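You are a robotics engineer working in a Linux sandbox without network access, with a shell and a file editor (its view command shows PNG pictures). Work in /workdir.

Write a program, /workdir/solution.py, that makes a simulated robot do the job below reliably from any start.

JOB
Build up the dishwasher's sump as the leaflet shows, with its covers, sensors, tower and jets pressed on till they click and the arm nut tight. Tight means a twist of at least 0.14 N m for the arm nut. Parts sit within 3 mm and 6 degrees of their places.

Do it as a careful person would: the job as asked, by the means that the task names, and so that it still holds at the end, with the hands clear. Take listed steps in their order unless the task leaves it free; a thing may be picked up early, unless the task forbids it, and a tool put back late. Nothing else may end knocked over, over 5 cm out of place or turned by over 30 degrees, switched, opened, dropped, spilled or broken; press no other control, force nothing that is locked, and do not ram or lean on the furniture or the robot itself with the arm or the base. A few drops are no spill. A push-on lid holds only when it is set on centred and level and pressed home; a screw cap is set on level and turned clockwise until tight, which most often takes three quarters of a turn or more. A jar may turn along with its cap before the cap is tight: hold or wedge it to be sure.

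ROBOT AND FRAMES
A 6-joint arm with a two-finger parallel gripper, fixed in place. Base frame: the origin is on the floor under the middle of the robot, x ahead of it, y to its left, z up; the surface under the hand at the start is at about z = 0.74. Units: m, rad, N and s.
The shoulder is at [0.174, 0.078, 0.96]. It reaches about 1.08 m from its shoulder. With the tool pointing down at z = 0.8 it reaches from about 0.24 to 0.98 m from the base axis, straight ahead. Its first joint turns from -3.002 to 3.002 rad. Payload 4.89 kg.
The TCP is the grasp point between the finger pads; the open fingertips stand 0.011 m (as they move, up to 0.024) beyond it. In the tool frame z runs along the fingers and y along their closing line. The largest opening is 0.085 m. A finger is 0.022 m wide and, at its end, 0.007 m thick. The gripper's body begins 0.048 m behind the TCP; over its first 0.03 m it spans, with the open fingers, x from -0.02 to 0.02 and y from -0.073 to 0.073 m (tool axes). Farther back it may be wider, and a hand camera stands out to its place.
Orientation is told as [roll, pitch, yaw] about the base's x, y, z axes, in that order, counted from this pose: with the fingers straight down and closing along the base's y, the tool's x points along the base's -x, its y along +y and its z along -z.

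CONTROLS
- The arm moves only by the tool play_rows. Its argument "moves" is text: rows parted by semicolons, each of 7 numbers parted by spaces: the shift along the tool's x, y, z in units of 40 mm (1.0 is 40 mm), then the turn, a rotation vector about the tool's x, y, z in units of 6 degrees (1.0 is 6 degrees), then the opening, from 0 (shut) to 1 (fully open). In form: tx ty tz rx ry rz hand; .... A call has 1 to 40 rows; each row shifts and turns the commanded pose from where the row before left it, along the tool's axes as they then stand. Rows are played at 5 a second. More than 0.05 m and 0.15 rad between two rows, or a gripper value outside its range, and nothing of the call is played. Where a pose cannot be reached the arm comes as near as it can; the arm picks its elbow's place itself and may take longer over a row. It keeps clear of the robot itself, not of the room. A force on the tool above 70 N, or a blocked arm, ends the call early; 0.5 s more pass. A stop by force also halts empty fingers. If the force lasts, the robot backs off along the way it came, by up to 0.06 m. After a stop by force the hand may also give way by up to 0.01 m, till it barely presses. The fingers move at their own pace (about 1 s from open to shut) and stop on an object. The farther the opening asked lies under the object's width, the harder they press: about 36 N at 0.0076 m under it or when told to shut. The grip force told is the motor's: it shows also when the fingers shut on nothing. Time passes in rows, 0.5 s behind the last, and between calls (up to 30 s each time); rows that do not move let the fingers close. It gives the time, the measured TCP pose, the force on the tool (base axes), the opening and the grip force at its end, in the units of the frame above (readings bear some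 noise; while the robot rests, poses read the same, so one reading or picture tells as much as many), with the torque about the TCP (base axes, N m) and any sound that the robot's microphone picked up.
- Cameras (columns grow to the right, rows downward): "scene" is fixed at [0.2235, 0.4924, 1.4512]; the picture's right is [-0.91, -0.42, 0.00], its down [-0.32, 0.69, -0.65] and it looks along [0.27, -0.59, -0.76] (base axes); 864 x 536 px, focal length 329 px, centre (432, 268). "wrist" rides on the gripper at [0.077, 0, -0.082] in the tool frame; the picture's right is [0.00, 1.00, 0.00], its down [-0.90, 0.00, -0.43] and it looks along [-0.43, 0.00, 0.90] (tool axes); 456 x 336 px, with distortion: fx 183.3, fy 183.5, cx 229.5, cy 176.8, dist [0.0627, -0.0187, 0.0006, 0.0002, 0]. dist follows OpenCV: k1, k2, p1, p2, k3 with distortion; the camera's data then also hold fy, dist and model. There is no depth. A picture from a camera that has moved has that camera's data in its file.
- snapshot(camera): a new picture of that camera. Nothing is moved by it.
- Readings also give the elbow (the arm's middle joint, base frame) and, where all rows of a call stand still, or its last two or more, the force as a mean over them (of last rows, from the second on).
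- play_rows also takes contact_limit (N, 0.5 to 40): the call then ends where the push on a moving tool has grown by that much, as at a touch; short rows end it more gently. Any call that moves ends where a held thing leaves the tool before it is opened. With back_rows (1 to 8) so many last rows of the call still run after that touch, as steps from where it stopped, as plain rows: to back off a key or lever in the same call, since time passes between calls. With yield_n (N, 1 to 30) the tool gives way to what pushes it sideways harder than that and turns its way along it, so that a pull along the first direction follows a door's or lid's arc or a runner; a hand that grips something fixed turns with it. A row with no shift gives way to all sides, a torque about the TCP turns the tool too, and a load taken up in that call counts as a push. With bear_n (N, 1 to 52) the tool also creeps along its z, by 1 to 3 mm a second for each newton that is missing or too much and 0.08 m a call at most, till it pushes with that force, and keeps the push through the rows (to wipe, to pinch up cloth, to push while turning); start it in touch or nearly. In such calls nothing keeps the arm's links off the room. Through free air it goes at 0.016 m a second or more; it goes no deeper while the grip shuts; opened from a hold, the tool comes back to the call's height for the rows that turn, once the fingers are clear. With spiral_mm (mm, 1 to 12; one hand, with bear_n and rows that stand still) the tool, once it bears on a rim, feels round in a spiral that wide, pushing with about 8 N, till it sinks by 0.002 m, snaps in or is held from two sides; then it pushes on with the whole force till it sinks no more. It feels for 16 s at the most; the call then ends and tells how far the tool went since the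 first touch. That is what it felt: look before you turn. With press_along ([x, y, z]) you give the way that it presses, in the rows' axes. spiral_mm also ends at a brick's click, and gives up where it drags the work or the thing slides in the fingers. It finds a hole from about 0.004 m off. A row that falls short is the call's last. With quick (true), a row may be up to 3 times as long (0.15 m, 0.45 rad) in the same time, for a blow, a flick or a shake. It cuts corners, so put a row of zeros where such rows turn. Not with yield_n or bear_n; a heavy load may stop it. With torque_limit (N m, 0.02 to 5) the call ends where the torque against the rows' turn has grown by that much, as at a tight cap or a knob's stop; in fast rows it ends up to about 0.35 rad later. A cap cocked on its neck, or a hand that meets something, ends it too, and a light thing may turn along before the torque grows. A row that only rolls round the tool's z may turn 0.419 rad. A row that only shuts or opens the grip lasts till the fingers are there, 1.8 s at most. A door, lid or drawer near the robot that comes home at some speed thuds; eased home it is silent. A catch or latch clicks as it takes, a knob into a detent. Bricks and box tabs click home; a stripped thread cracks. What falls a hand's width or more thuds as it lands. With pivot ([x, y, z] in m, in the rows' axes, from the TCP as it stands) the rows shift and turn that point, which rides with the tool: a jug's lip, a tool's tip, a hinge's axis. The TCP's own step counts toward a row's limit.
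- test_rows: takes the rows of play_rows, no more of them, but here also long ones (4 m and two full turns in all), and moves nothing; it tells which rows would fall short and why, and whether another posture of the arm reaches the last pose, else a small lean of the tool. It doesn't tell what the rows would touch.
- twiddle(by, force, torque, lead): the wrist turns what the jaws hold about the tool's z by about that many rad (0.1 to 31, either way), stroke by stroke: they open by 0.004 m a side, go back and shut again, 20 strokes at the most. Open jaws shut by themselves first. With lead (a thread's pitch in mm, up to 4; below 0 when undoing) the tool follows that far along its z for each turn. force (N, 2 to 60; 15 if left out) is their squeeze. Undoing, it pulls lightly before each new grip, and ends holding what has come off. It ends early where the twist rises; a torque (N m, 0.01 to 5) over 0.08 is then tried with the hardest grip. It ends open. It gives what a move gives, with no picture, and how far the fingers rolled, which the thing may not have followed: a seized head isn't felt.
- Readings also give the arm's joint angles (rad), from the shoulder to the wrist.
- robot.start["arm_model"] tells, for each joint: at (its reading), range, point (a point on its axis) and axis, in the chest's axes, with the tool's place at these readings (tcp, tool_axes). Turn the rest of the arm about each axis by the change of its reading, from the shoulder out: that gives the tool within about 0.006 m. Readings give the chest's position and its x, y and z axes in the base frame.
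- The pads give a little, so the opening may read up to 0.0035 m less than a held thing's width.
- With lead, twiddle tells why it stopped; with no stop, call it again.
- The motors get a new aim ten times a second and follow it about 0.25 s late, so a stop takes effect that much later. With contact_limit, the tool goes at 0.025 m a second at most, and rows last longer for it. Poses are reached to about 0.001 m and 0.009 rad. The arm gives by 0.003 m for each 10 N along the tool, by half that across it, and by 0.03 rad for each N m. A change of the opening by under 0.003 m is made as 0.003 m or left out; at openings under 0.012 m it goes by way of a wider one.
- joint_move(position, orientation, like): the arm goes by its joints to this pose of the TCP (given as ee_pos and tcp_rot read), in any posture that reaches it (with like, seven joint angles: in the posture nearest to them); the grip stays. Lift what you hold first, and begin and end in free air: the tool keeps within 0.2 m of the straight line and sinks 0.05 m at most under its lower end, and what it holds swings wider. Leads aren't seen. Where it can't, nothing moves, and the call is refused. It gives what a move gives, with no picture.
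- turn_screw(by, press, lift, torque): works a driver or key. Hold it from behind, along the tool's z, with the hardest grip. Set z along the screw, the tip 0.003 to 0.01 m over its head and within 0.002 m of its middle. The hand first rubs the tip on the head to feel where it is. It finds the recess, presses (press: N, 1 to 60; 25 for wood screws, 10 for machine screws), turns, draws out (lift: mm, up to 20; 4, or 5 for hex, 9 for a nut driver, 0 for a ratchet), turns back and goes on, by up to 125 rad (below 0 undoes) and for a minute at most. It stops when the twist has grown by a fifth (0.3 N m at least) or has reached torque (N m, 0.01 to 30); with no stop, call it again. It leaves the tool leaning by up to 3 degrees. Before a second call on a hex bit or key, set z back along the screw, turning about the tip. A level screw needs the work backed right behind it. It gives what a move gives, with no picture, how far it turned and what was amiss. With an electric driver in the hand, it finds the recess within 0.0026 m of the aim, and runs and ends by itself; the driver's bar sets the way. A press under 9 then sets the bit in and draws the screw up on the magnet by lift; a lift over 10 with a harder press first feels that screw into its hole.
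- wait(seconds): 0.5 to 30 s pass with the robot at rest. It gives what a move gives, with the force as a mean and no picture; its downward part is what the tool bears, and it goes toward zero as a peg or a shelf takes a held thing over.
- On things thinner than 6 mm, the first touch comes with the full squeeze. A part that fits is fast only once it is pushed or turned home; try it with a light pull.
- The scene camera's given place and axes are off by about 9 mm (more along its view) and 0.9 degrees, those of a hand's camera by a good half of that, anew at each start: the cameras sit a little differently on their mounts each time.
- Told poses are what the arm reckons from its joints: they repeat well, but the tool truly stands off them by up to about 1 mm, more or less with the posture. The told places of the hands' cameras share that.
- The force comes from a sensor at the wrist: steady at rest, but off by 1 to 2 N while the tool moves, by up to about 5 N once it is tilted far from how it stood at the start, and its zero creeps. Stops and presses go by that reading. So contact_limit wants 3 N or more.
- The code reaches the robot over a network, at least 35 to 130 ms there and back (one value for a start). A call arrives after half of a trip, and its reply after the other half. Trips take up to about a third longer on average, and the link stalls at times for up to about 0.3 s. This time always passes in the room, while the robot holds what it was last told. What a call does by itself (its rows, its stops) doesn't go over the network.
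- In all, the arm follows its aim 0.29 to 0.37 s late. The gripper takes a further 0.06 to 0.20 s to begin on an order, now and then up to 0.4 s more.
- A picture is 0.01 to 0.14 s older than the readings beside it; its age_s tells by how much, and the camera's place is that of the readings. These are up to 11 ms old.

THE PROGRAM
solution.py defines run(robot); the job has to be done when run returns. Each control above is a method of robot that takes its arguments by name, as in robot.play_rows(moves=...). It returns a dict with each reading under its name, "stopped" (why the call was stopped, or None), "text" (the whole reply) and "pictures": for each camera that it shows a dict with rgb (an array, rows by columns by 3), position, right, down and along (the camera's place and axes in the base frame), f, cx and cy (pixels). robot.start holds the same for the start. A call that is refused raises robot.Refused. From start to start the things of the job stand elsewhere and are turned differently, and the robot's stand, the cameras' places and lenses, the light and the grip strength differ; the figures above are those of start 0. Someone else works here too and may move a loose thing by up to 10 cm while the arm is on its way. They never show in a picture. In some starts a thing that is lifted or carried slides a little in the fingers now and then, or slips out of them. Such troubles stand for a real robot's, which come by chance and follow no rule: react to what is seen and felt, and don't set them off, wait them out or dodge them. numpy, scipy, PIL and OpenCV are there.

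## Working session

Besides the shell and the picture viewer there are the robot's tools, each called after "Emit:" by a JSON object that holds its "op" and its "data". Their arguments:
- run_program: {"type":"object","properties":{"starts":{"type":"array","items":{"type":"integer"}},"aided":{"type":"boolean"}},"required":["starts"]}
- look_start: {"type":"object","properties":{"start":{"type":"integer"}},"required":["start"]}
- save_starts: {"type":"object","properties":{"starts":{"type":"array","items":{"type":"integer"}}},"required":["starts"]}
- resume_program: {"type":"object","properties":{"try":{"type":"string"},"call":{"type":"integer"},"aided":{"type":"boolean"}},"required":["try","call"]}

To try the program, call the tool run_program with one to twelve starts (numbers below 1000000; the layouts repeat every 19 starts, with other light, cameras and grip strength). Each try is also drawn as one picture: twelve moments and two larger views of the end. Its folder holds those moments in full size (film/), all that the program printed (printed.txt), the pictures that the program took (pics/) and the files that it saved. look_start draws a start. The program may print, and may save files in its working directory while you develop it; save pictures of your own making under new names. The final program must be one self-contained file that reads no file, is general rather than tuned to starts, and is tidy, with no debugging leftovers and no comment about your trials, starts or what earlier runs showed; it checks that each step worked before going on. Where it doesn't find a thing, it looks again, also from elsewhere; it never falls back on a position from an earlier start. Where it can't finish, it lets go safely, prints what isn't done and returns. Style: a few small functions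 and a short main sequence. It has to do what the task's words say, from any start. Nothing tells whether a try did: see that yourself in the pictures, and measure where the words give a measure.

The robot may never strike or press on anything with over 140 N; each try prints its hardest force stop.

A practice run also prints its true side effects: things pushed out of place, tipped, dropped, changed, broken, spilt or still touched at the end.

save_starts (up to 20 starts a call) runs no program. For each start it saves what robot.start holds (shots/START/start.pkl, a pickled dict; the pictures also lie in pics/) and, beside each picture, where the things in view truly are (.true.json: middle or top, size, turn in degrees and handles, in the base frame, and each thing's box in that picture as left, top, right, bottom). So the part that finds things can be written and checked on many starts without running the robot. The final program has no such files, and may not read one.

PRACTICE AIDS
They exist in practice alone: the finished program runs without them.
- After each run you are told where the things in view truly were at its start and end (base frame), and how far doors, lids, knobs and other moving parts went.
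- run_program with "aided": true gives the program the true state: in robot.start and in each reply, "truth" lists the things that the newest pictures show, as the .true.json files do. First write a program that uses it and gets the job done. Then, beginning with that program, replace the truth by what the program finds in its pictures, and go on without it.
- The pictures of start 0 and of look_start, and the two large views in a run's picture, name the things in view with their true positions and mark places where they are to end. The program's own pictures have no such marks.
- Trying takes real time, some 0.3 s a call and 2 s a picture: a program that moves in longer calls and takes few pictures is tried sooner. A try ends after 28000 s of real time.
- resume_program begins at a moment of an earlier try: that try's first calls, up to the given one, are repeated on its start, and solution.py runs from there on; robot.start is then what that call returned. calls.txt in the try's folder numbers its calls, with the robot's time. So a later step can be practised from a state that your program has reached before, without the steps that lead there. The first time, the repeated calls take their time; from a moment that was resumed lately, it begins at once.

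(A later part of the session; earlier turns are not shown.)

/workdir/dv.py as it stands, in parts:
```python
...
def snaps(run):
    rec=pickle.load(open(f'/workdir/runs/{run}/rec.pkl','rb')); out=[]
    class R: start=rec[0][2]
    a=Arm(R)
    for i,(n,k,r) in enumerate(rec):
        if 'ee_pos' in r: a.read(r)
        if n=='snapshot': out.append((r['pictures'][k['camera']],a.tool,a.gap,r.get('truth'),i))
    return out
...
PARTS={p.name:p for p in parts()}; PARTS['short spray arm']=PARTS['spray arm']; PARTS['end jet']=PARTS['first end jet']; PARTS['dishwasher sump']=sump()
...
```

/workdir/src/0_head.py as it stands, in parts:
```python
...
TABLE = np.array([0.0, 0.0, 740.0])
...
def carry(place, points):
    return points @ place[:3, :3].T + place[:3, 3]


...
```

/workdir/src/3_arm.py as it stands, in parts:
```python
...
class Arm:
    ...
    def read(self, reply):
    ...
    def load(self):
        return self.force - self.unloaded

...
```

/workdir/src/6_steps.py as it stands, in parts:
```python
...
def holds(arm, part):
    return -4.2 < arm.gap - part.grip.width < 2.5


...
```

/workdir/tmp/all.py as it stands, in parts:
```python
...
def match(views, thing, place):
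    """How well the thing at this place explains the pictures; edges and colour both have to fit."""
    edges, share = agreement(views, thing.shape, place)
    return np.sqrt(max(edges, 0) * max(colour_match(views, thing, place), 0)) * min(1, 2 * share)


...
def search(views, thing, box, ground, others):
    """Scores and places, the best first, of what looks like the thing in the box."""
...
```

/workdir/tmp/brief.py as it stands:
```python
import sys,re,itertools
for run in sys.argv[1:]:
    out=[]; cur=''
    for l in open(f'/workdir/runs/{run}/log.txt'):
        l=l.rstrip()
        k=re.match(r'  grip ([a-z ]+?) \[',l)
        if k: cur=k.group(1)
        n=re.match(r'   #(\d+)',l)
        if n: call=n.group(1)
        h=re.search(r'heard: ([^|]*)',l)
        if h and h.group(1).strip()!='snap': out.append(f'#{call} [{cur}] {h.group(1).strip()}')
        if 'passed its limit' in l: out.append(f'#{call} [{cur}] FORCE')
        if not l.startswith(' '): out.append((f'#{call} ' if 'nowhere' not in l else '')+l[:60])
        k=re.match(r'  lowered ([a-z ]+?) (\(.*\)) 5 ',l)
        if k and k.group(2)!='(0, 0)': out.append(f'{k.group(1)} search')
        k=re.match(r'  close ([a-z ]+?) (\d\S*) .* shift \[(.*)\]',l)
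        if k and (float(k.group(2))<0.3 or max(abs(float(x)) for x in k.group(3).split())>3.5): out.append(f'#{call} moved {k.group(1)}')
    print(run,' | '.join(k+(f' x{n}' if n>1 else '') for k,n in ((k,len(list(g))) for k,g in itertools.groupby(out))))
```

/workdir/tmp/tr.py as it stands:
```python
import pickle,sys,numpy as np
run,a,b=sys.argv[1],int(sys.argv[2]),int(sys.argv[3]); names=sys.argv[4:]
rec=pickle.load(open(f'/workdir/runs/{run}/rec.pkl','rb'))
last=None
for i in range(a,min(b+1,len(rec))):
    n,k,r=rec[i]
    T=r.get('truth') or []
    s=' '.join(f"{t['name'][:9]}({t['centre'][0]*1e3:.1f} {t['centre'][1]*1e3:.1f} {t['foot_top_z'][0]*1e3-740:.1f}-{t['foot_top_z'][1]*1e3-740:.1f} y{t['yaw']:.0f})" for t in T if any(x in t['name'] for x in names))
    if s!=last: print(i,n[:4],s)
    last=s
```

```bash
cd /workdir; for s in 0 2 9 16; do echo == $s; grep -E "^X|  start|lowered arm nut" runs/018_start$s/log.txt; done; python tmp/brief.py 018_start1 018_start9 018_start16; grep -n "bear_n" runs/018_start0/log.txt | head -3 | cut -c1-400
```

```text
== 0
  lowered arm nut (0, 0) 5 -0.3
  start [647.4 182.4 147.  122.9  -0.2] [-2.4  0.   9.4] False
  start [647.3 182.5 146.8  92.9  -0.1] [-2.4 -0.6 11.6] False
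  start [647.3 182.4 146.7  62.9  -0.3] [ 0.3  0.8 11. ] False
  start [647.2 182.5 146.2  32.9  -0.4] [ 0.5  1.  10.8] False
  start [647.4 182.6 146.    3.   -0.1] [-2.8  0.3 13.9] False
  start [647.3 182.6 145.8 -27.   -0.2] [ 0.3  1.5 10.8] False
  start [647.2 182.6 145.7 -57.   -0.1] [ 0.7  1.3 11.3] False
X spin 132.7 [-7.7 -1.3 30.8] 0.03 139 False
X spin 132.3 [-3.6  1.2 11.2] 0.1 139 True
X spin 132.5 [-2.1  1.5  8.4] 0.08 139 True
X spin 132.5 [-3.5  1.6 13.1] 0.07 139 True
X spin 132.3 [-2.2  1.9 10.6] 0.09 139 True
X spin 132.5 [-2.1 -0.7 11. ] 0.08 139 True
X spin 132.3 [-2.2 -0.5  8.5] 0.07 139 True
X spin 132.6 [0.  0.9 7.5] 0.05 139 True
X spin 132.3 [-1.4 -2.5 11.2] 0.07 139 True
X spin 132.5 [ 0.6  0.2 10.7] 0.07 139 True
== 2
  lowered arm nut (0, 0) 5 -0.3
  start [656.9 186.9 146.6 129.6   0.1] [-2.3  0.1  9.2] False
  start [656.5 186.6 146.5  99.6  -0. ] [-2.8 -0.5 11.9] False
  start [656.  186.6 146.4  69.4   0. ] [-3.   0.1 11.9] False
  start [655.6 186.8 146.1  39.7  -0.1] [-3.4 -0.2 11.2] False
  start [655.4 187.3 145.9   9.4  -0. ] [-3.1  0.  10.8] False
  start [655.5 187.6 145.6 -20.5  -0.1] [ 0.   1.8 11.3] True
  start [656.3 188.2 145.4 -50.5  -0.1] [-0.4  1.9 12.7] True
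X spin 132.7 [-8.6  0.8 29.2] 0.02 139 True
X spin 132.6 [-3.3  2.3 13.7] 0.05 138 True
X spin 132.7 [0.  1.2 8.4] 0.07 139 True
X spin 132.7 [ 0.2  0.9 10.4] 0.04 139 True
X spin 132.7 [ 0.7  1.  10.7] 0.05 139 True
X spin 132.7 [-1.5  2.3  8.6] 0.05 139 True
X spin 132.6 [-1.3  3.3 11.5] 0.05 139 True
X spin 133.0 [-0.8  2.3 10.3] 0.05 139 True
X spin 132.7 [-0.6  2.5 10. ] 0.07 139 True
X spin 132.7 [-0.1  1.8 11.8] 0.07 139 True
== 9
  lowered arm nut (0, 0) 5 0.0
  start [745.6 180.6 147.1 121.    0.1] [-1.6 -0.6  9. ] False
  start [745.6 180.6 146.9  91.1   0.1] [-2.7 -0.7 10.7] False
  start [745.7 180.6 146.8  61.1   0.1] [-3.  -0.7 13.4] False
  start [745.4 180.5 146.6  31.3  -0.2] [ 0.5  0.4 10.6] False
  start [745.3 180.5 146.5   1.3  -0.5] [0.6 0.1 9.7] False
  start [745.5 180.5 146.3 -28.8  -0.4] [-0.1  0.6 12.4] False
  start [745.4 180.4 146.2 -58.9  -0.3] [-0.1  1.  12.4] False
X spin 132.1 [-7.7  0.  29.9] 0.0 139 True
X spin 132.2 [-3.6 -0.2  9.5] 0.07 139 True
X spin 132.0 [-3.3 -0.5 11.8] 0.06 139 True
X spin 132.2 [-1.5  0.   7.4] 0.08 139 True
X spin 132.2 [-1.2  0.   7.6] 0.04 139 True
X spin 132.0 [-5.3  1.5  9.1] 0.0 139 True
X spin 132.2 [-2.7  1.2  9.5] 0.06 139 True
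X spin 132.2 [-2.8  0.6 10. ] 0.09 139 True
X spin 131.9 [-1.3  0.4  9.3] 0.05 139 True
X spin 131.8 [-4.7  2.4  7.2] 0.09 139 True
== 16
  lowered arm nut (0, 0) 5 -0.6
  start [716.6 336.  146.6 134.8   0.1] [-1.1  0.   7.4] False
  start [716.7 336.1 146.4 104.7   0.1] [-2.  -0.6 12.2] False
  start [716.9 336.1 146.3  74.8   0.1] [-2.  -0.6 12. ] False
  start [717.  336.1 146.   44.9  -0. ] [-2.1 -0.7 12.1] False
  start [716.9 335.9 145.9  14.8  -0.3] [ 0.8 -0.6 11.1] False
  start [716.9 335.8 145.7 -15.2  -0.4] [ 0.9 -0.2 11.6] False
  start [716.9 335.7 145.5 -45.1  -0.2] [ 0.6 -0.9 11.3] False
X spin 132.3 [-5.8 -1.7 30. ] 0.02 139 True
X spin 132.3 [-2.2 -0.7 11.8] 0.06 139 True
X spin 132.4 [-1.4 -0.2  8.1] 0.05 139 True
X spin 132.3 [ 0.4 -2.4 11.6] 0.08 139 True
X spin 132.4 [-2.4 -2.8  9.8] 0.11 139 True
X spin 132.2 [-3.2 -3.4  9.8] 0.06 139 True
X spin 132.4 [-0.4 -1.7  7.3] 0.05 139 True
X spin 132.3 [ 0.7 -1.  11.6] 0.1 139 True
X spin 132.3 [-1.1  0.5  8.1] 0.06 139 True
X spin 132.1 [-1.4 -0.2  8.1] 0.07 139 True
018_start1 #60 [spray arm] pop | spray arm search | #66 spray arm: it does not sit right | #72 spray arm: the hand has no room to take it | #76 moved spray arm | #80 moved spray arm | spray arm: it is nowhere to be seen x6 | #234 Traceback (most recent call last): | #234 <run_path>.Failure: the spray arm could not be fitted
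018_start9 #52 arm bearing: the fingers met something on the way down | #59 arm bearing: the fingers met something on the way down | #66 arm bearing: the fingers met something on the way down | #73 arm bearing: the fingers met something on the way down | #80 [arm bearing] FORCE | #80 arm bearing: the fingers did not get hold of it | #84 moved arm bearing | #102 spray arm: it slipped out of the fingers | #144 [arm nut] pop | #144 X spin 132.1 [-7.7  0.  29.9] 0.0 139 True | #148 X spin 132.2 [-3.6 -0.2  9.5] 0.07 139 True | #152 X spin 132.0 [-3.3 -0.5 11.8] 0.06 139 True | #156 X spin 132.2 [-1.5  0.   7.4] 0.08 139 True | #160 X spin 132.2 [-1.2  0.   7.6] 0.04 139 True | #164 X spin 132.0 [-5.3  1.5  9.1] 0.0 139 True | #168 X spin 132.2 [-2.7  1.2  9.5] 0.06 139 True | #172 X spin 132.2 [-2.8  0.6 10. ] 0.09 139 True | #176 X spin 131.9 [-1.3  0.4  9.3] 0.05 139 True | #180 X spin 131.8 [-4.7  2.4  7.2] 0.09 139 True | #182 Traceback (most recent call last): | #182 <run_path>.Failure: the nut does not come tight
018_start16 spray arm search x5 | #92 [spray arm] pop | spray arm search x3 | #103 spray arm: it does not go down into its place | #149 [arm nut] pop | #149 X spin 132.3 [-5.8 -1.7 30. ] 0.02 139 True | #153 X spin 132.3 [-2.2 -0.7 11.8] 0.06 139 True | #157 X spin 132.4 [-1.4 -0.2  8.1] 0.05 139 True | #161 X spin 132.3 [ 0.4 -2.4 11.6] 0.08 139 True | #165 X spin 132.4 [-2.4 -2.8  9.8] 0.11 139 True | #169 X spin 132.2 [-3.2 -3.4  9.8] 0.06 139 True | #173 X spin 132.4 [-0.4 -1.7  7.3] 0.05 139 True | #177 X spin 132.3 [ 0.7 -1.  11.6] 0.1 139 True | #181 X spin 132.3 [-1.1  0.5  8.1] 0.06 139 True | #185 X spin 132.1 [-1.4 -0.2  8.1] 0.07 139 True | #187 Traceback (most recent call last): | #187 <run_path>.Failure: the nut does not come tight
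136:   #83 t161 w553 play n16 {'bear_n': 30, 'torque_limit': 0.18} p(647.7 182.1 156.8) y-134 l0 F[-8.4, -1.6, 31.3] T0.060 g12.9/3 
141:   #87 t171 w608 play n16 {'bear_n': 30, 'torque_limit': 0.18} p(648.1 182.7 156.4) y-134 l-0 F[-4.6, -0.4, 31.2] T0.060 g9.1/2 heard: pop
146:   #91 t181 w663 play n16 {'bear_n': 30, 'torque_limit': 0.18} p(648.5 182.6 156.6) y-134 l0 F[-0.8, 0.7, 28.2] T0.070 g9.1/1 
```

```bash
cd /workdir; sed -n 108,150p runs/018_start0/log.txt | cut -c1-200; python tmp/tr.py 018_start0 68 121 nut tower | head -40
```

```text
   #65 t126 w386 play n7 {'contact_limit': 6} p(591.9 440.6 30.7) y-30 l0 F[-0.6, -0.2, 0.3] T0.030 g42.0/0 
   #66 t127 w391 play n1  p(591.9 440.6 30.9) y-30 l0 F[-0.5, -0.2, 0.4] T0.030 g30.1/36 
   #67 t134 w420 play n30  p(647.8 182.3 159.0) y153 l0 F[-0.5, 0.0, 0.1] T0.020 g30.1/36 
   #68 snapshot
  hold arm nut 0.58 0.71 [-1.3 -0.   1.4] 3.0 -0.0
  sump 0.47 [-0.1 -0.3] 0.01
   #69 t135 w426 play n2  p(648.1 181.9 152.9) y153 l-0 F[-0.4, -0.2, -0.1] T0.020 g30.1/36 
   #70 t136 w434 play n3 {'contact_limit': 5} p(647.5 182.5 147.1) y153 l-0 F[-0.1, -0.1, 0.6] T0.030 g30.1/36 stopped in row 3: the force on the tool changed by as much as was asked; the commanded po
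  lowered arm nut (0, 0) 5 -0.3
   #71 t138 w443 play n3  p(647.4 182.4 147.0) y123 l-0 F[-2.8, -0.2, 9.3] T0.060 g30.1/36 
  start [647.4 182.4 147.  122.9  -0.2] [-2.4  0.   9.4] False
   #72 t139 w452 play n3  p(647.3 182.5 146.8) y93 l-0 F[-2.8, -0.8, 11.5] T0.060 g30.1/36 
  start [647.3 182.5 146.8  92.9  -0.1] [-2.4 -0.6 11.6] False
   #73 t140 w461 play n3  p(647.3 182.4 146.7) y63 l-0 F[-0.1, 0.6, 10.9] T0.050 g30.1/36 
  start [647.3 182.4 146.7  62.9  -0.3] [ 0.3  0.8 11. ] False
   #74 t141 w469 play n3  p(647.2 182.5 146.2) y33 l-0 F[0.1, 0.8, 10.7] T0.050 g30.1/36 
  start [647.2 182.5 146.2  32.9  -0.4] [ 0.5  1.  10.8] False
   #75 t143 w478 play n3  p(647.4 182.6 146.0) y3 l-0 F[-3.2, 0.1, 13.8] T0.040 g30.1/36 
  start [647.4 182.6 146.    3.   -0.1] [-2.8  0.3 13.9] False
   #76 t144 w486 play n3  p(647.3 182.6 145.8) y-27 l-0 F[-0.1, 1.3, 10.7] T0.050 g30.1/36 
  start [647.3 182.6 145.8 -27.   -0.2] [ 0.3  1.5 10.8] False
   #77 t145 w493 play n3  p(647.2 182.6 145.7) y-57 l-0 F[0.3, 1.1, 11.2] T0.050 g30.1/36 
  start [647.2 182.6 145.7 -57.   -0.1] [ 0.7  1.3 11.3] False
   #78 t146 w501 play n3  p(647.4 182.7 145.7) y-57 l0 F[-0.8, -0.3, 5.1] T0.030 g30.1/36 
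   #79 t148 w507 play n1  p(647.3 182.7 145.7) y-57 l0 F[-0.2, -0.5, 0.2] T0.020 g36.7/0 
   #80 t150 w511 play n4  p(647.3 182.8 169.3) y-57 l0 F[-0.5, -0.8, 0.3] T0.010 g36.7/0 
   #81 t156 w526 play n29  p(647.2 182.7 169.3) y165 l0 F[-0.5, -0.3, -0.4] T0.010 g11.9/0 
   #82 t157 w529 play n2  p(647.3 182.7 164.2) y165 l0 F[-0.7, -0.3, 0.5] T0.030 g11.9/0 
   #83 t161 w553 play n16 {'bear_n': 30, 'torque_limit': 0.18} p(647.7 182.1 156.8) y-134 l0 F[-8.4, -1.6, 31.3] T0.060 g12.9/3 
X spin 132.7 [-7.7 -1.3 30.8] 0.03 139 False
   #84 t162 w559 play n2  p(648.5 182.3 156.9) y-134 l0 F[-1.9, -1.5, 19.7] T0.030 g11.9/0 
   #85 t165 w575 play n12  p(647.5 181.8 158.0) y142 l0 F[-5.0, -1.6, 23.4] T-0.020 g12.3/1 
   #86 t167 w583 play n4  p(647.8 181.9 158.2) y165 l0 F[-1.0, -1.6, 20.0] T-0.040 g11.9/1 
   #87 t171 w608 play n16 {'bear_n': 30, 'torque_limit': 0.18} p(648.1 182.7 156.4) y-134 l-0 F[-4.6, -0.4, 31.2] T0.060 g9.1/2 heard: pop
X spin 132.3 [-3.6  1.2 11.2] 0.1 139 True
   #88 t172 w615 play n2  p(648.2 182.9 156.6) y-134 l0 F[-0.3, -1.3, 18.7] T0.040 g8.8/0 
   #89 t175 w631 play n12  p(647.9 182.4 158.0) y142 l-0 F[-1.4, -1.7, 23.2] T-0.020 g8.8/0 
   #90 t177 w638 play n4  p(647.8 182.4 158.2) y164 l0 F[1.3, -0.8, 19.8] T-0.010 g8.8/0 
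   #91 t181 w663 play n16 {'bear_n': 30, 'torque_limit': 0.18} p(648.5 182.6 156.6) y-134 l0 F[-0.8, 0.7, 28.2] T0.070 g9.1/1 
X spin 132.5 [-2.1  1.5  8.4] 0.08 139 True
   #92 t182 w671 play n2  p(648.5 182.7 156.8) y-134 l0 F[1.3, 1.4, 17.7] T0.020 g8.8/0 
   #93 t185 w693 play n12  p(647.9 182.6 158.1) y141 l0 F[1.4, -0.8, 21.5] T-0.020 g8.8/0 
   #94 t187 w705 play n4  p(647.9 182.6 158.3) y164 l0 F[4.2, 0.0, 16.9] T-0.010 g8.8/0 
68 snap spray tow(648.0 182.0 32.0-121.0 y-88) arm nut(648.0 182.0 132.0-147.0 y93)
69 play spray tow(648.0 182.0 32.0-121.0 y-88) arm nut(648.0 182.0 126.0-141.0 y93)
70 play spray tow(648.0 182.0 32.0-121.0 y-88) arm nut(648.0 182.0 120.0-135.0 y92)
71 play spray tow(648.0 182.0 32.0-121.0 y-88) arm nut(648.0 182.0 120.0-135.0 y62)
72 play spray tow(648.0 182.0 32.0-121.0 y-88) arm nut(648.0 182.0 120.0-135.0 y32)
73 play spray tow(648.0 182.0 32.0-121.0 y-88) arm nut(648.0 182.0 120.0-135.0 y2)
74 play spray tow(648.0 182.0 32.0-121.0 y-88) arm nut(648.0 182.0 120.0-135.0 y-28)
75 play spray tow(648.0 182.0 32.0-121.0 y-88) arm nut(648.0 182.0 120.0-135.0 y-58)
76 play spray tow(648.0 182.0 32.0-121.0 y-88) arm nut(648.0 182.0 119.0-134.0 y-87)
77 play spray tow(648.0 182.0 32.0-121.0 y-88) arm nut(648.0 182.0 119.0-134.0 y-117)
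83 play spray tow(648.0 182.0 32.0-121.0 y-88) arm nut(648.0 182.0 118.0-133.0 y-56)
85 play spray tow(648.0 182.0 32.0-121.0 y-88) arm nut(648.0 182.0 119.0-134.0 y-140)
86 play spray tow(648.0 182.0 32.0-121.0 y-88) arm nut(648.0 182.0 119.0-134.0 y-117)
87 play spray tow(648.0 182.0 32.0-120.0 y-88) arm nut(648.0 182.0 118.0-133.0 y-55)
89 play spray tow(648.0 182.0 32.0-120.0 y-88) arm nut(648.0 182.0 119.0-134.0 y-139)
90 play spray tow(648.0 182.0 32.0-120.0 y-88) arm nut(648.0 182.0 119.0-134.0 y-117)
91 play spray tow(648.0 182.0 32.0-120.0 y-88) arm nut(648.0 182.0 118.0-133.0 y-56)
92 play spray tow(648.0 182.0 32.0-121.0 y-88) arm nut(648.0 182.0 118.0-133.0 y-55)
93 play spray tow(648.0 182.0 32.0-120.0 y-88) arm nut(648.0 182.0 119.0-134.0 y-140)
94 play spray tow(648.0 182.0 32.0-121.0 y-88) arm nut(648.0 182.0 119.0-134.0 y-117)
95 play spray tow(648.0 182.0 32.0-120.0 y-88) arm nut(648.0 182.0 118.0-133.0 y-56)
96 play spray tow(648.0 182.0 32.0-121.0 y-88) arm nut(648.0 182.0 118.0-133.0 y-56)
97 play spray tow(648.0 182.0 32.0-121.0 y-88) arm nut(648.0 182.0 119.0-134.0 y-117)
98 play spray tow(648.0 182.0 32.0-121.0 y-87) arm nut(648.0 182.0 119.0-134.0 y-117)
99 play spray tow(648.0 182.0 32.0-121.0 y-87) arm nut(648.0 182.0 118.0-133.0 y-56)
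101 play spray tow(647.0 182.0 32.0-121.0 y-87) arm nut(647.0 182.0 119.0-134.0 y-140)
102 play spray tow(647.0 182.0 32.0-121.0 y-87) arm nut(647.0 182.0 119.0-134.0 y-117)
103 play spray tow(647.0 182.0 32.0-121.0 y-87) arm nut(647.0 182.0 118.0-133.0 y-56)
105 play spray tow(647.0 182.0 32.0-121.0 y-87) arm nut(647.0 182.0 119.0-134.0 y-140)
106 play spray tow(647.0 182.0 32.0-121.0 y-87) arm nut(647.0 182.0 119.0-134.0 y-117)
107 play spray tow(647.0 182.0 32.0-120.0 y-87) arm nut(647.0 182.0 118.0-133.0 y-56)
108 play spray tow(647.0 182.0 32.0-121.0 y-87) arm nut(647.0 182.0 118.0-133.0 y-56)
109 play spray tow(647.0 182.0 32.0-121.0 y-87) arm nut(647.0 182.0 119.0-134.0 y-117)
110 play spray tow(647.0 182.0 32.0-120.0 y-87) arm nut(647.0 182.0 119.0-134.0 y-117)
111 play spray tow(647.0 182.0 32.0-120.0 y-87) arm nut(647.0 182.0 118.0-133.0 y-56)
113 play spray tow(647.0 182.0 32.0-120.0 y-87) arm nut(647.0 182.0 119.0-134.0 y-117)
114 play spray tow(647.0 182.0 32.0-121.0 y-87) arm nut(647.0 182.0 119.0-134.0 y-117)
115 play spray tow(647.0 182.0 32.0-120.0 y-87) arm nut(647.0 182.0 118.0-133.0 y-56)
116 play spray tow(647.0 182.0 32.0-121.0 y-87) arm nut(647.0 182.0 118.0-133.0 y-56)
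117 play spray tow(647.0 182.0 32.0-121.0 y-87) arm nut(647.0 182.0 119.0-134.0 y-140)
```

View /workdir/runs/018_start0/film.png

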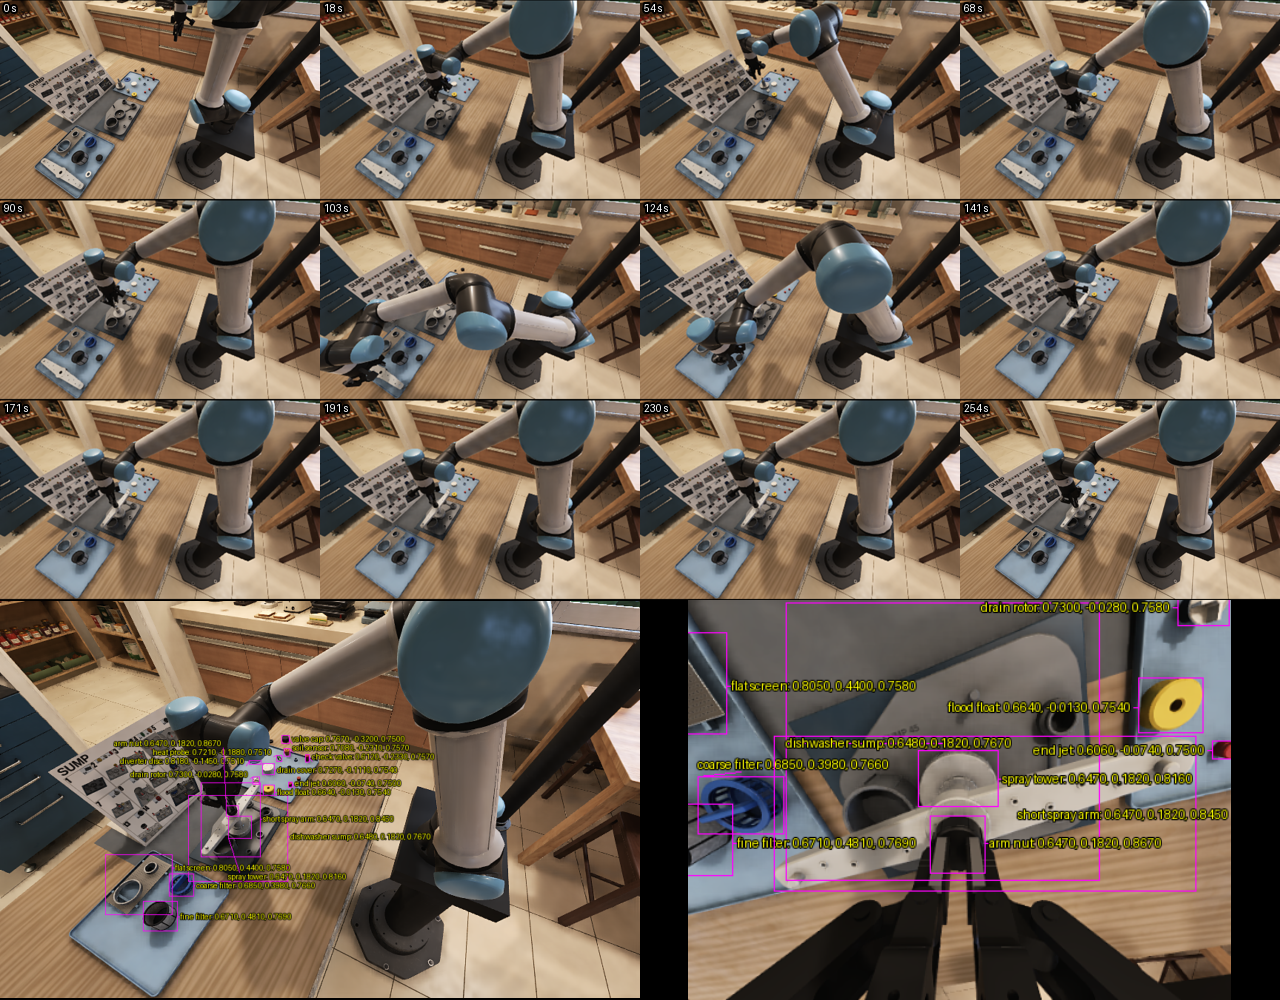

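```bash
cd /workdir; for s in 0 1 2 5 6 7 9 11 12 16; do echo == $s; grep -E "heard" runs/018_start$s/log.txt | sed 's/stopped in row.*got//' | cut -c1-170; done; sed -n 85,100p runs/018_start1/log.txt | cut -c1-200
```

```text
== 0
   #35 t72 w225 play n3  p(647.5 182.8 86.8) y3 l-0 F[-4.6, 0.1, 20.9] T0.030 g25.5/35 heard: snap
   #87 t171 w608 play n16 {'bear_n': 30, 'torque_limit': 0.18} p(648.1 182.7 156.4) y-134 l-0 F[-4.6, -0.4, 31.2] T0.060 g9.1/2 heard: pop
== 1
   #33 t67 w208 play n3  p(742.6 284.2 87.4) y5 l-0 F[-1.3, -0.5, 18.2] T0.150 g25.5/42 heard: snap
   #60 t118 w372 play n3  p(740.7 297.9 138.2) y95 l40 F[-2.2, -2.3, -0.5] T0.230 g43.5/42 heard: pop
== 2
   #33 t68 w212 play n3  p(657.4 187.6 88.1) y-5 l-0 F[-1.5, 1.6, 20.7] T0.010 g25.5/39 heard: snap
   #74 t139 w479 play n3  p(655.5 187.6 145.6) y-21 l-0 F[0.5, 1.9, 11.2] T0.040 g29.2/39 heard: pop
   #77 t143 w503 play n1  p(655.3 187.4 144.3) y-50 l0 F[0.4, 0.2, 0.1] T0.010 g37.1/0 heard: snap
== 5
   #34 t71 w251 play n3  p(669.5 274.0 88.1) y4 l-0 F[-1.0, 0.4, 21.8] T0.010 g25.7/43 heard: snap
   #83 t154 w538 play n3  p(668.9 273.9 146.4) y139 l0 F[-1.9, 0.4, 8.8] T0.010 g29.7/42 heard: pop
   #91 t164 w623 play n1  p(669.1 273.5 145.5) y-41 l-0 F[0.1, 0.9, 0.0] T0.010 g37.0/0 heard: snap
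== 6
   #44 t88 w301 play n3  p(668.8 279.3 144.1) y-3 l-1 F[-6.7, -0.8, 29.0] T0.000 g0.0/42 heard: snap
   #92 t183 w656 play n16 {'bear_n': 30, 'torque_limit': 0.18} p(668.4 277.5 155.1) y-126 l0 F[-5.9, -2.1, 28.6] T0.040 g12.0/3 heard: pop
== 7
   #33 t72 w248 play n3  p(656.3 196.3 87.6) y3 l-0 F[-3.5, -0.2, 21.3] T0.010 g25.7/39 heard: snap
   #68 t138 w457 play n4 {'contact_limit': 5} p(656.5 196.3 146.7) y153 l0 F[0.2, 0.0, 0.4] T0.020 g29.6/39 heard: pop | stopped in row 4: the force on the tool changed b
   #77 t150 w565 play n1  p(654.5 197.2 144.4) y-57 l-0 F[-0.2, 0.4, 0.4] T0.000 g36.3/0 heard: snap
== 9
   #44 t85 w298 play n3  p(745.6 180.7 144.3) y1 l-0 F[-4.0, -0.6, 28.2] T0.010 g0.0/40 heard: snap
   #144 t268 w1031 play n16 {'bear_n': 30, 'torque_limit': 0.18} p(745.8 180.0 156.2) y-135 l0 F[-7.8, 0.4, 29.8] T0.020 g10.5/2 heard: pop | stops so far: 1, the hardest
   #145 t270 w1037 play n2  p(746.7 179.9 156.3) y-135 l0 F[0.3, -1.5, 19.7] T0.010 g10.5/0 heard: snap | stops so far: 1, the hardest at 70 N
== 11
   #34 t69 w250 play n3  p(674.3 335.5 88.6) y7 l-0 F[-3.8, -1.1, 22.7] T0.000 g25.5/43 heard: snap
   #83 t168 w615 play n16 {'bear_n': 30, 'torque_limit': 0.18} p(675.5 335.4 155.3) y-122 l0 F[-4.4, 0.8, 28.9] T0.020 g12.0/2 heard: pop
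== 12
   #44 t87 w293 play n3  p(660.3 328.0 145.0) y3 l-1 F[-1.7, -1.1, 29.5] T0.010 g0.0/32 heard: snap
   #81 t157 w536 play n3  p(660.3 326.9 146.7) y108 l-0 F[-2.9, 1.5, 9.9] T0.030 g30.1/41 heard: pop
   #88 t167 w598 play n1  p(660.1 326.8 145.7) y-42 l-0 F[0.5, 0.7, 0.4] T0.000 g36.8/0 heard: snap
== 16
   #45 t88 w300 play n3  p(716.7 335.9 144.1) y-0 l-1 F[-5.5, -2.5, 36.9] T0.030 g0.0/36 heard: snap
   #92 t174 w657 play n3  p(716.5 338.3 129.0) y-75 l31 F[1.1, -2.0, 0.0] T0.070 g42.6/44 heard: pop
   #125 t231 w938 play n3  p(716.6 335.3 144.4) y-75 l0 F[-5.3, -2.9, 36.6] T0.020 g0.0/36 heard: snap
   #149 t283 w1162 play n16 {'bear_n': 30, 'torque_limit': 0.18} p(716.8 335.4 156.4) y-122 l0 F[-5.0, -1.8, 30.2] T0.040 g11.8/2 heard: pop
  grip spray arm [798.1 668.1  30.8 180.   40. ] 50 True [741. 295. 121.  95.  40.] [-8.6  0.  27.8]
   #52 t105 w314 play n10 {'contact_limit': 6} p(798.6 668.1 30.3) y180 l40 F[-0.9, -3.2, 0.0] T0.290 g50.0/0 
   #53 t106 w319 play n1  p(798.6 668.1 30.6) y-180 l40 F[-0.9, -3.5, -0.1] T0.290 g44.0/42 
   #54 t110 w336 play n17  p(741.5 295.3 159.9) y94 l40 F[-2.5, -1.9, -0.8] T0.270 g43.5/42 
   #55 snapshot
  hold spray arm 0.18 0.32 [-2.3  0.  -0. ] 1.9 0.3
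  sump 0.45 [0.5 1.2] 0.06
   #56 t112 w341 play n2  p(742.1 296.1 152.3) y95 l40 F[-2.4, -2.7, -0.3] T0.280 g43.5/42 
   #57 t113 w346 play n9 {'contact_limit': 5} p(741.3 295.3 147.1) y95 l40 F[-2.1, -4.1, 0.9] T0.250 g43.5/42 stopped in row 5: the force on the tool changed by as much as was asked; the commanded pos
  lowered spray arm (0, 0) 5 26.5
   #58 t115 w353 play n8 {'contact_limit': 8} p(741.8 295.4 146.0) y95 l40 F[-2.4, -2.3, -0.3] T0.260 g43.5/42 stopped in row 4: the force on the tool changed by as much as was asked; the commanded po
  lowered spray arm (0, 0) 8 25.4
   #59 t117 w364 play n7 {'contact_limit': 12} p(741.1 294.5 134.1) y95 l40 F[-4.9, -5.1, -1.8] T0.240 g43.5/41 stopped in row 7: the force on the tool changed by as much as was asked; the commanded p
  lowered spray arm (0, 0) 12 13.5
   #60 t118 w372 play n3  p(740.7 297.9 138.2) y95 l40 F[-2.2, -2.3, -0.5] T0.230 g43.5/42 heard: pop
   #61 t120 w384 play n5 {'contact_limit': 5} p(741.5 296.9 124.5) y95 l40 F[-2.3, -3.0, 1.4] T0.270 g43.5/41 stopped in row 5: the force on the tool changed by as much as was asked; the commanded pos
```

```bash
cd /workdir; cat runs/*/log.txt | grep -o "heard: [^|]*" | sort | uniq -c; python - <<'EOF'
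import re,glob
for f in sorted(glob.glob('/workdir/runs/01[3-7]*/log.txt')):
    cur='';out=[]
    for l in open(f):
        k=re.match(r'  grip ([a-z ]+?) \[',l)
        if k: cur=k.group(1).split()[-1]
        h=re.search(r'heard: ([^|]*)',l)
        if h: out.append(cur+':'+h.group(1).strip().replace('snap','S').replace('pop','P'))
    print(f[14:-8],' '.join(out)[:230])
EOF
```

```text
     42 heard: pop
      7 heard: pop 
    130 heard: snap
     16 heard: snap 
013_start0 stop:S cover:S cap:S probe:S sensor:S tower:S
013_start10 stop:S cover:S cap:S
013_start3 stop:S cover:S cap:S probe:S sensor:S tower:S screen:P
014_start0 stop:S cover:S cap:S probe:S sensor:S tower:S
014_start1 stop:S cover:S cap:S probe:S sensor:S tower:S jet:P
014_start10 stop:S cover:S cap:S probe:S sensor:S tower:S
014_start11 stop:S cover:S cap:S probe:S sensor:S tower:S jet:P
014_start12 stop:S cover:S cap:S probe:S sensor:S tower:S nut:P nut:S nut:P nut:S nut:P nut:S nut:P nut:S nut:P nut:S nut:P nut:S nut:P
014_start2 stop:S cover:S cap:S probe:S sensor:S tower:S nut:P nut:S
014_start4 stop:S cover:S cap:S probe:S sensor:S tower:S nut:P nut:S
014_start5 stop:S cover:S cap:S probe:S sensor:S tower:S nut:P nut:S nut:P nut:S nut:P
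014_start6 stop:S cover:S cap:S probe:S sensor:S tower:S jet:P
014_start7 stop:S cover:S cap:S probe:S sensor:S tower:S
014_start8 stop:S cover:S cap:S probe:S sensor:S tower:S
014_start9 stop:S cover:S cap:S probe:S sensor:S tower:S nut:P nut:S
015_start0 tower:S nut:P nut:S
015_start1 tower:S nut:P
015_start10 tower:S nut:P
015_start11 tower:S nut:P nut:S
015_start12 tower:S nut:P nut:S
015_start2 
015_start4 tower:S
015_start5 tower:S nut:P
015_start6 tower:S nut:P
016_start0 tower:S nut:P
016_start1 tower:S nut:P nut:S
016_start11 tower:S nut:P nut:S
016_start12 tower:S nut:P
016_start5 tower:S
016_start6 tower:S nut:P nut:S
017_start0 tower:S tower:P tower:S tower:P tower:S tower:P tower:S tower:P tower:S
017_start12 tower:S tower:P tower:S tower:P tower:S
017_start6 tower:S tower:P tower:S tower:P tower:S tower:P tower:S
```

```bash
cd /workdir; cat > tmp/armerr.py <<'EOF'
import re,glob,pickle,sys,numpy as np
name=sys.argv[1]; tn=sys.argv[2] if len(sys.argv)>2 else name
for d in sorted(glob.glob('/workdir/runs/01[3-9]*')+glob.glob('/workdir/runs/02*')):
    try: L=open(d+'/log.txt').read().split('\n')
    except: continue
    rec=None; call=0; g=None
    for i,l in enumerate(L):
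        n=re.match(r'   #(\d+)',l)
        if n: call=int(n.group(1))
        if l.startswith('  grip '+name): g=l; low=[]
        if l.startswith('  hold '+name): h=l[len(name)+8:]; hc=call
        if l.startswith('  lowered '+name+' (0, 0) 5'):
            rec=rec or pickle.load(open(d+'/rec.pkl','rb'))
            T={t['name']:t for t in rec[call-1][2].get('truth') or []}
            a=[t for k,t in T.items() if tn in k]; s=T.get('dishwasher sump')
            nums=[float(x) for x in re.findall(r'-?\d+\.?\d*',g)]
            rest=[re.sub(r'.*\) ','',x) for x in L[i:i+60] if x.startswith('  lowered '+name)]
            print(d[14:],'y%.0f l%.0f>y%.0f'%(nums[3],nums[4],nums[9]),h,'| err',a and s and ((np.array(a[0]['centre'][:2])-s['centre'][:2])*1000).round().tolist(),a and a[0]['tilt'],len(rest),rest[:4])
EOF
python tmp/armerr.py "spray arm"
```

```text
014_start1 y-165 l30>y-70 0.32 0.47 [-0.3  0.   4.3] 0.5 0.5 | err [0.0, 1.0] 1 1 ['5 0.7']
014_start11 y-165 l30>y-83 0.35 0.54 [-0.1  0.   2.3] 0.3 0.5 | err [0.0, 1.0] 0 2 ['5 14.9', '8 0.7']
014_start12 y-165 l20>y-72 0.4 0.38 [ 0.6 -0.  -1. ] 1.6 0.2 | err [-1.0, 1.0] 0 1 ['5 1.0']
014_start2 y-14 l0>y69 0.42 0.44 [ 1.1  0.  -1. ] 0.7 -0.1 | err [0.0, -1.0] 0 1 ['5 0.6']
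014_start4 y-165 l40>y-78 0.32 0.43 [-0.8 -0.   1.6] 0.3 0.5 | err [1.0, 0.0] 0 1 ['5 0.4']
014_start5 y15 l-10>y-71 0.54 0.56 [-0.4  0.   0.2] 10.0 0.1 | err [1.0, 0.0] 0 1 ['5 1.2']
014_start6 y-0 l-20>y12 0.44 0.51 [-0.2  0.  -0.3] 20.0 0.3 | err [1.0, 0.0] 0 1 ['5 0.5']
014_start9 y-165 l10>y-74 0.33 0.52 [-0.2  0.   2.8] 0.6 0.1 | err [-1.0, 0.0] 2 2 ['5 3.5', '8 3.4']
015_start0 y-15 l0>y78 0.19 0.44 [0.3 0.  4.6] 0.4 -0.6 | err [-1.0, -1.0] 0 3 ['5 4.5', '8 4.5', '12 4.4']
015_start1 y-180 l40>y95 0.57 0.63 [ 0.8 -0.  -0.4] 0.6 0.1 | err [0.0, 0.0] 0 2 ['5 15.0', '8 1.3']
015_start10 y-165 l20>y-75 0.23 0.27 [-1.9  0.   2.1] 0.7 0.5 | err [-1.0, 1.0] 0 1 ['5 0.6']
015_start11 y180 l40>y-98 0.47 0.53 [ 0.3 -0.  -0.7] 1.0 0.0 | err [-1.0, -1.0] 0 1 ['5 1.5']
015_start12 y-165 l20>y-72 0.46 0.47 [ 0.6  0.  -0.8] 0.3 -0.2 | err [0.0, 0.0] 0 1 ['5 0.8']
015_start5 y-0 l-10>y-86 0.51 0.57 [ 1.  -0.  -1.5] 9.4 -0.2 | err [0.0, 0.0] 1 1 ['5 0.7']
015_start6 y-0 l-20>y12 0.47 0.47 [-0.3  0.   0. ] 20.0 0.1 | err [2.0, 0.0] 0 2 ['5 14.7', '8 0.9']
016_start0 y-0 l0>y-87 0.51 0.53 [ 1.   0.  -1.2] 0.4 -0.1 | err [-1.0, 1.0] 1 1 ['5 0.5']
016_start1 y-180 l40>y95 0.53 0.65 [ 0.8  0.  -0.1] 0.2 0.4 | err [0.0, 0.0] 0 1 ['5 1.4']
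016_start11 y180 l40>y-98 0.45 0.54 [ 1.6 -0.  -0.6] 1.1 0.3 | err [0.0, 0.0] 1 1 ['5 0.7']
016_start12 y15 l-20>y-72 0.49 0.53 [-0.6  0.  -0.2] 20.1 0.1 | err [0.0, 0.0] 0 1 ['5 0.3']
016_start5 y-0 l-10>y-86 0.23 0.3 [ 2.3  0.  -2.5] 9.6 0.8 | err [1.0, 0.0] 0 1 ['5 0.3']
016_start6 y-0 l-20>y12 0.43 0.45 [-0.6  0.   0. ] 20.2 0.1 | err [1.0, 0.0] 0 2 ['5 24.9', '8 0.7']
018_start0 y0 l0>y-87 0.47 0.48 [ 1.1  0.  -1.9] 1.1 -0.2 | err [0.0, 0.0] 0 1 ['5 -0.0']
018_start1 y180 l40>y95 0.18 0.32 [-2.3  0.  -0. ] 1.9 0.3 | err [1.0, 3.0] 0 5 ['5 26.5', '8 25.4', '12 13.5', '5 3.9']
018_start11 y180 l40>y-98 0.47 0.54 [ 1.8  0.  -0.9] 1.6 -0.3 | err [0.0, 0.0] 0 1 ['5 0.4']
018_start12 y15 l-20>y-72 0.49 0.52 [-0.4  0.  -0.2] 20.2 0.2 | err [-1.0, 0.0] 0 1 ['5 0.6']
018_start16 y-165 l30>y-75 0.24 0.34 [-5.2  0.   8.3] 0.2 0.2 | err [0.0, -1.0] 5 26 ['5 7.9', '8 7.7', '12 7.6', '5 8.3']
018_start16 y-75 l0>y-75 0.45 0.46 [ 0.3 -0.  -0.2] 0.2 0.2 | err [0.0, 0.0] 0 1 ['5 1.4']
018_start2 y-14 l0>y69 0.31 0.44 [1.1 0.  0.8] 0.9 -0.1 | err [0.0, -2.0] 0 1 ['5 1.7']
018_start5 y-0 l-10>y-86 0.51 0.57 [ 1.2 -0.  -1.4] 9.8 -0.2 | err [0.0, 0.0] 0 1 ['5 0.3']
018_start6 y-0 l-20>y12 0.46 0.49 [ 0.4  0.  -0.1] 20.1 0.1 | err [1.0, 0.0] 0 1 ['5 1.0']
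018_start7 y-0 l0>y-11 0.52 0.54 [ 1.  -0.  -1.4] 0.2 -0.3 | err [-1.0, 0.0] 0 1 ['5 1.1']
018_start9 y15 l-10>y-74 0.18 0.54 [0.6 0.  4.7] 10.1 0.3 | err [0.0, 0.0] 1 2 ['5 4.2', '8 4.1']
```

```bash
cd /workdir; cat > tmp/holds.py <<'EOF'
exec(open('/workdir/dv.py').read())
out=[]
for d in sorted(glob.glob('/workdir/runs/01[3-8]*')):
    run=d[14:]
    try: ST=pickle.load(open(d+'/states.pkl','rb'))
    except Exception: continue
    txt=open(d+'/log.txt').read().split('\n'); ev=[]; last=None
    for l in txt:
        k=re.match(r'   #(\d+) snapshot',l)
        if k: last=int(k.group(1))
        if l.startswith('  hold '): ev.append(last)
    if not ev: continue
    S={s[4]:s for s in snaps(run)}
    for c in ev:
        st=ST[c]; name,hold,width=st['held']; s=S[c]
        if not s[3]: continue
        tn={'spray arm':'short spray arm'}.get(name,'end jet' if 'jet' in name else name)
        place=s[1]@hold; P=PARTS[name]
        T=[t for t in s[3] if t['name']==tn]
        if not T: continue
        t=min(T,key=lambda t:np.linalg.norm(np.array(t['centre'])*1000-TABLE-place[:3,3]))
        cen=carry(place,np.array([0,0,P.shape.height/2])); e=np.array(t['centre'])*1000-TABLE-cen
        out.append(dict(run=run,call=c,name=name,pic=s[0],tool=s[1],gap=s[2],mount=st['mount'],gain=st['gain'],hold=hold,width=width,err=e,tilt=t['tilt'],yaw=t['yaw']))
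pickle.dump(out,open('/workdir/tmp/holds.pkl','wb'))
print(len(out))
for n in PARTS:
    o=[h for h in out if h['name']==n]
    if not o: continue
    E=np.array([h['err'] for h in o]); m=np.median(E[:,2])
    print(n,len(o),'z med %.1f'%m,'xy rms %.1f'%np.sqrt(np.median((E[:,:2]**2).sum(1))),[(h['run'][1:3]+'_'+h['run'][9:],h['err'].round().tolist(),h['tilt']) for h in o if abs(h['err'][2]-m)>1.7 or np.hypot(*h['err'][:2])>2.2 or h['tilt']>2])
EOF
python tmp/holds.py
```

```text
242
flood float 12 z med 0.5 xy rms 0.6 []
drain rotor 12 z med 0.0 xy rms 0.5 []
check valve 12 z med 0.6 xy rms 0.7 []
float stop 12 z med 0.4 xy rms 0.8 [('14_0', [-0.0, -1.0, 3.0], 0)]
drain cover 12 z med 0.2 xy rms 0.4 [('14_0', [0.0, -0.0, -4.0], 0)]
valve cap 12 z med 0.1 xy rms 0.7 []
heat probe 13 z med -0.1 xy rms 1.0 [('14_0', [-1.0, -1.0, -1.0], 45), ('14_1', [1.0, -1.0, -1.0], 30), ('14_10', [1.0, 0.0, -0.0], 30), ('14_10', [2.0, 2.0, 6.0], 2), ('14_11', [1.0, -0.0, 1.0], 30), ('14_12', [-1.0, -0.0, -1.0], 35), ('14_2', [-1.0, -1.0, -1.0], 35), ('14_8', [0.0, 0.0, -1.0], 35)]
soil sensor 12 z med -0.1 xy rms 0.8 []
diverter gear 17 z med 0.1 xy rms 0.8 []
diverter disc 18 z med 0.1 xy rms 0.9 []
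spray tower 7 z med -0.2 xy rms 0.9 [('16_0', [0.0, -1.0, -3.0], 1)]
fine filter 12 z med -0.1 xy rms 0.7 [('14_1', [1.0, -0.0, -0.0], 10)]
flat screen 11 z med -0.2 xy rms 1.9 [('14_11', [2.0, 2.0, -0.0], 0), ('14_12', [-0.0, 1.0, -1.0], 20), ('14_2', [-1.0, 2.0, 0.0], 0), ('14_5', [-1.0, 1.0, 0.0], 10), ('14_8', [0.0, 1.0, -0.0], 10)]
coarse filter 8 z med 0.4 xy rms 0.8 []
arm bearing 32 z med -0.1 xy rms 0.8 []
spray arm 32 z med -0.2 xy rms 0.9 [('14_5', [-1.0, 0.0, 0.0], 10), ('14_6', [0.0, 1.0, 0.0], 20), ('14_9', [0.0, 0.0, -3.0], 2), ('15_0', [0.0, -1.0, -5.0], 0), ('15_5', [-1.0, 0.0, -0.0], 10), ('15_6', [-0.0, 0.0, -1.0], 20), ('16_12', [-1.0, 0.0, 1.0], 20), ('16_5', [-0.0, 1.0, -0.0], 10), ('16_6', [1.0, 0.0, -0.0], 20), ('18_11', [0.0, 2.0, -0.0], 1), ('18_12', [-0.0, -0.0, -0.0], 20), ('18_16', [0.0, -1.0, -6.0], 5), ('18_2', [-1.0, -0.0, -2.0], 0), ('18_5', [-0.0, 0.0, -0.0], 10), ('18_6', [-1.0, 0.0, 0.0], 20), ('18_9', [-1.0, 1.0, -4.0], 11)]
arm nut 8 z med 0.0 xy rms 0.8 []
```

```bash
cd /workdir; grep -h "  seated" runs/01[3-8]*/log.txt | sed 's/  seated //' | awk '{print}' | sort | python -c "
import sys,re,collections
D=collections.defaultdict(list)
for l in sys.stdin:
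    k=re.match(r'([a-z ]+?) (-?\d\S*) \[(.*)\] (\w+)',l)
    if k: D[k.group(1)].append((float(k.group(2)),[float(x) for x in k.group(3).split()],k.group(4)[0]))
for n,v in D.items(): print(n,len(v),' '.join('%.2f/%.1f/%.0f%s'%(s,(o[0]**2+o[1]**2)**.5,o[2],'D'*(d=='T')) for s,o,d in v))
"; for r in 014_start8 014_start10; do grep -A22 "grip flat screen" runs/$r/log.txt | grep -v "^   #" | cut -c1-150 | head -12; done
```

```text
arm bearing 34 0.18/0.6/0 0.19/0.5/0 0.19/0.8/-0 0.20/0.2/-0 0.20/1.1/-0 0.21/0.3/0 0.22/0.2/-0 0.22/0.6/0 0.23/0.2/0 0.25/0.6/0 0.25/0.9/0 0.26/0.6/0 0.26/0.3/-0 0.26/0.5/0 0.27/0.4/0 0.27/0.3/-0 0.27/0.4/0 0.27/0.7/0 0.27/0.9/0 0.27/0.6/0 0.28/0.4/0 0.28/0.6/-0 0.28/0.8/0 0.29/0.1/-0 0.29/0.4/0 0.30/0.4/-0 0.30/0.4/0 0.31/0.4/0 0.32/0.2/0 0.33/0.0/-0 0.33/0.2/0 0.39/0.5/0 0.43/0.6/0 0.45/0.6/-0
check valve 15 0.45/0.3/0 0.49/0.1/-0 0.49/1.0/0 0.49/0.5/0 0.50/0.2/0 0.50/0.4/0 0.50/0.5/0 0.50/0.2/0 0.50/0.2/0 0.51/0.4/0 0.51/0.4/0 0.51/0.4/0 0.53/0.2/-0 0.53/0.5/0 0.54/0.6/0
coarse filter 9 0.57/1.3/0 0.60/1.0/1 0.62/0.1/-0 0.63/0.1/1 0.64/0.7/-0 0.64/0.6/-0 0.66/0.1/-0 0.67/0.4/0 0.71/1.3/0
diverter disc 19 0.53/0.5/3 0.58/1.0/-2 0.59/0.7/1 0.60/0.9/2 0.62/0.4/1 0.64/0.5/0 0.64/0.6/9 0.65/0.1/1 0.66/0.4/-1 0.66/0.5/1 0.66/0.7/-2 0.66/0.6/0 0.66/0.9/-0 0.66/0.4/0 0.66/0.9/1 0.67/0.4/6 0.67/0.9/1 0.67/0.7/3 0.70/0.6/2
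diverter gear 19 0.18/1.2/0 0.23/1.8/-0 0.23/0.5/0 0.24/1.1/-0 0.25/4.4/0 0.26/1.4/0 0.26/0.7/0 0.27/0.9/-0 0.27/0.3/0 0.29/0.9/0 0.29/0.6/-0 0.29/1.0/0 0.31/1.2/0 0.33/0.4/0 0.33/0.4/0 0.35/5.1/0 0.36/4.9/-0 0.36/5.3/-0 0.37/0.6/0
drain cover 6 0.56/0.5/0 0.57/0.6/0 0.58/0.4/-0 0.59/0.7/0 0.60/0.5/0 0.61/1.0/0
drain rotor 15 0.51/0.2/0 0.52/0.3/0 0.53/0.3/-0 0.54/0.7/-0 0.55/0.3/-0 0.56/0.1/0 0.56/0.5/0 0.56/0.6/1 0.56/0.4/0 0.57/0.6/0 0.59/0.2/0 0.60/0.1/0 0.60/0.9/0 0.60/0.7/1 0.62/0.7/0
fine filter 14 0.33/0.5/0 0.34/0.2/0 0.35/0.5/-0 0.35/0.9/0 0.36/0.8/-0 0.37/2.0/0 0.37/2.2/-0 0.38/2.0/-0 0.39/1.5/-0 0.42/0.5/0 0.42/1.3/-0 0.42/0.6/0 0.43/0.1/0 0.46/1.6/-0
first end jet 4 0.00/5.4/-0 0.00/4.7/-0 0.00/5.7/0 0.66/5.8/-0
flat screen 13 0.12/0.5/-0 0.17/0.4/-0 0.21/0.4/0 0.26/1.7/-1D 0.30/0.1/-0 0.30/0.5/-0 0.37/0.8/-1 0.37/1.4/0 0.38/0.6/0 0.39/0.5/0 0.41/0.8/0 0.41/0.8/-0 0.42/0.4/1
float stop 7 0.37/0.5/0 0.51/0.6/0 0.52/0.6/-0 0.52/0.4/0 0.55/0.4/-0 0.58/0.7/0 0.59/0.7/-0
flood float 15 0.66/0.2/-0 0.67/0.2/-0 0.68/0.2/-0 0.68/0.1/-0 0.68/0.4/0 0.68/0.0/0 0.69/1.0/0 0.69/0.6/0 0.70/0.4/0 0.70/0.5/-0 0.71/0.4/-0 0.71/0.7/-0 0.71/0.1/0 0.71/0.2/-0 0.71/0.8/0
heat probe 4 0.50/7.2/-0 0.57/2.0/0 0.58/0.8/-0 0.67/1.4/-0
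soil sensor 3 0.61/0.7/0 0.63/0.9/0 0.67/0.4/0
spray arm 31 0.49/0.0/0 0.50/0.8/0 0.50/1.3/0 0.51/0.4/-0 0.51/0.9/0 0.52/0.2/0D 0.54/0.5/-1 0.54/0.7/0 0.55/0.6/0 0.55/0.7/-0D 0.55/0.3/0 0.55/0.4/1 0.55/0.3/1 0.56/0.5/0 0.57/1.0/4 0.58/0.5/-0 0.58/0.1/0 0.58/0.4/0 0.58/0.5/0 0.58/0.5/0 0.60/0.3/1 0.60/0.3/-0 0.60/0.5/-0 0.60/0.4/-0 0.61/0.9/-0 0.61/1.1/-0 0.61/0.3/0 0.61/0.6/0D 0.62/1.8/6D 0.62/0.4/-0 0.62/0.7/2
spray tower 18 0.42/0.7/-0 0.43/0.4/-0 0.43/0.5/-0 0.43/0.7/0 0.44/0.4/-0 0.44/0.2/0 0.45/0.1/-0 0.45/0.3/-0 0.45/0.2/-0 0.46/0.1/0 0.46/0.4/0 0.47/0.1/0 0.47/0.2/0 0.49/0.5/-0 0.50/0.6/-0 0.50/0.2/0 0.52/0.6/-0 0.52/0.2/0
valve cap 6 0.63/1.0/-0 0.63/0.4/-0 0.63/0.4/0 0.65/1.3/-0 0.65/0.4/0 0.66/0.6/0
  grip flat screen [853.2 474.   32.3 -15.  -10. ] 80 True [686. 256.  75. -19. -10.] [ -7.2 -32.8  21.9]
  hold flat screen 0.38 0.4 [-0.3 -0.  -0.1] 9.4 -0.2
  sump 0.54 [-0.2  0.5] -0.06
  lowered flat screen (0, 0) 5 0.5
  seated flat screen 0.12 [-0.4 -0.3 -0. ] False
flat screen: it does not sit right
  close flat screen 0.26 [691.6 220.   20. ] -94.2 0 shift [  6.6  -1.9 -35. ]
  identify flat screen []
  grip flat screen [ 803.7  622.1   32.8 -105.    20. ] 80 True [ 669.  406.   76. -105.   20.] [-37.3   8.8   8.5]
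  hold flat screen 0.4 0.43 [ 0.6  0.  -0.5] 0.3 0.3
  sump 0.49 [ 1.5 -0.1] 0.5
  lowered flat screen (0, 0) 5 12.6
  lowered flat screen (0, 0) 8 9.5
  lowered flat screen (0, 0) 12 9.3
  lowered flat screen (1.7, 0) 5 9.6
  lowered flat screen (1.7, 0) 8 3.3
```

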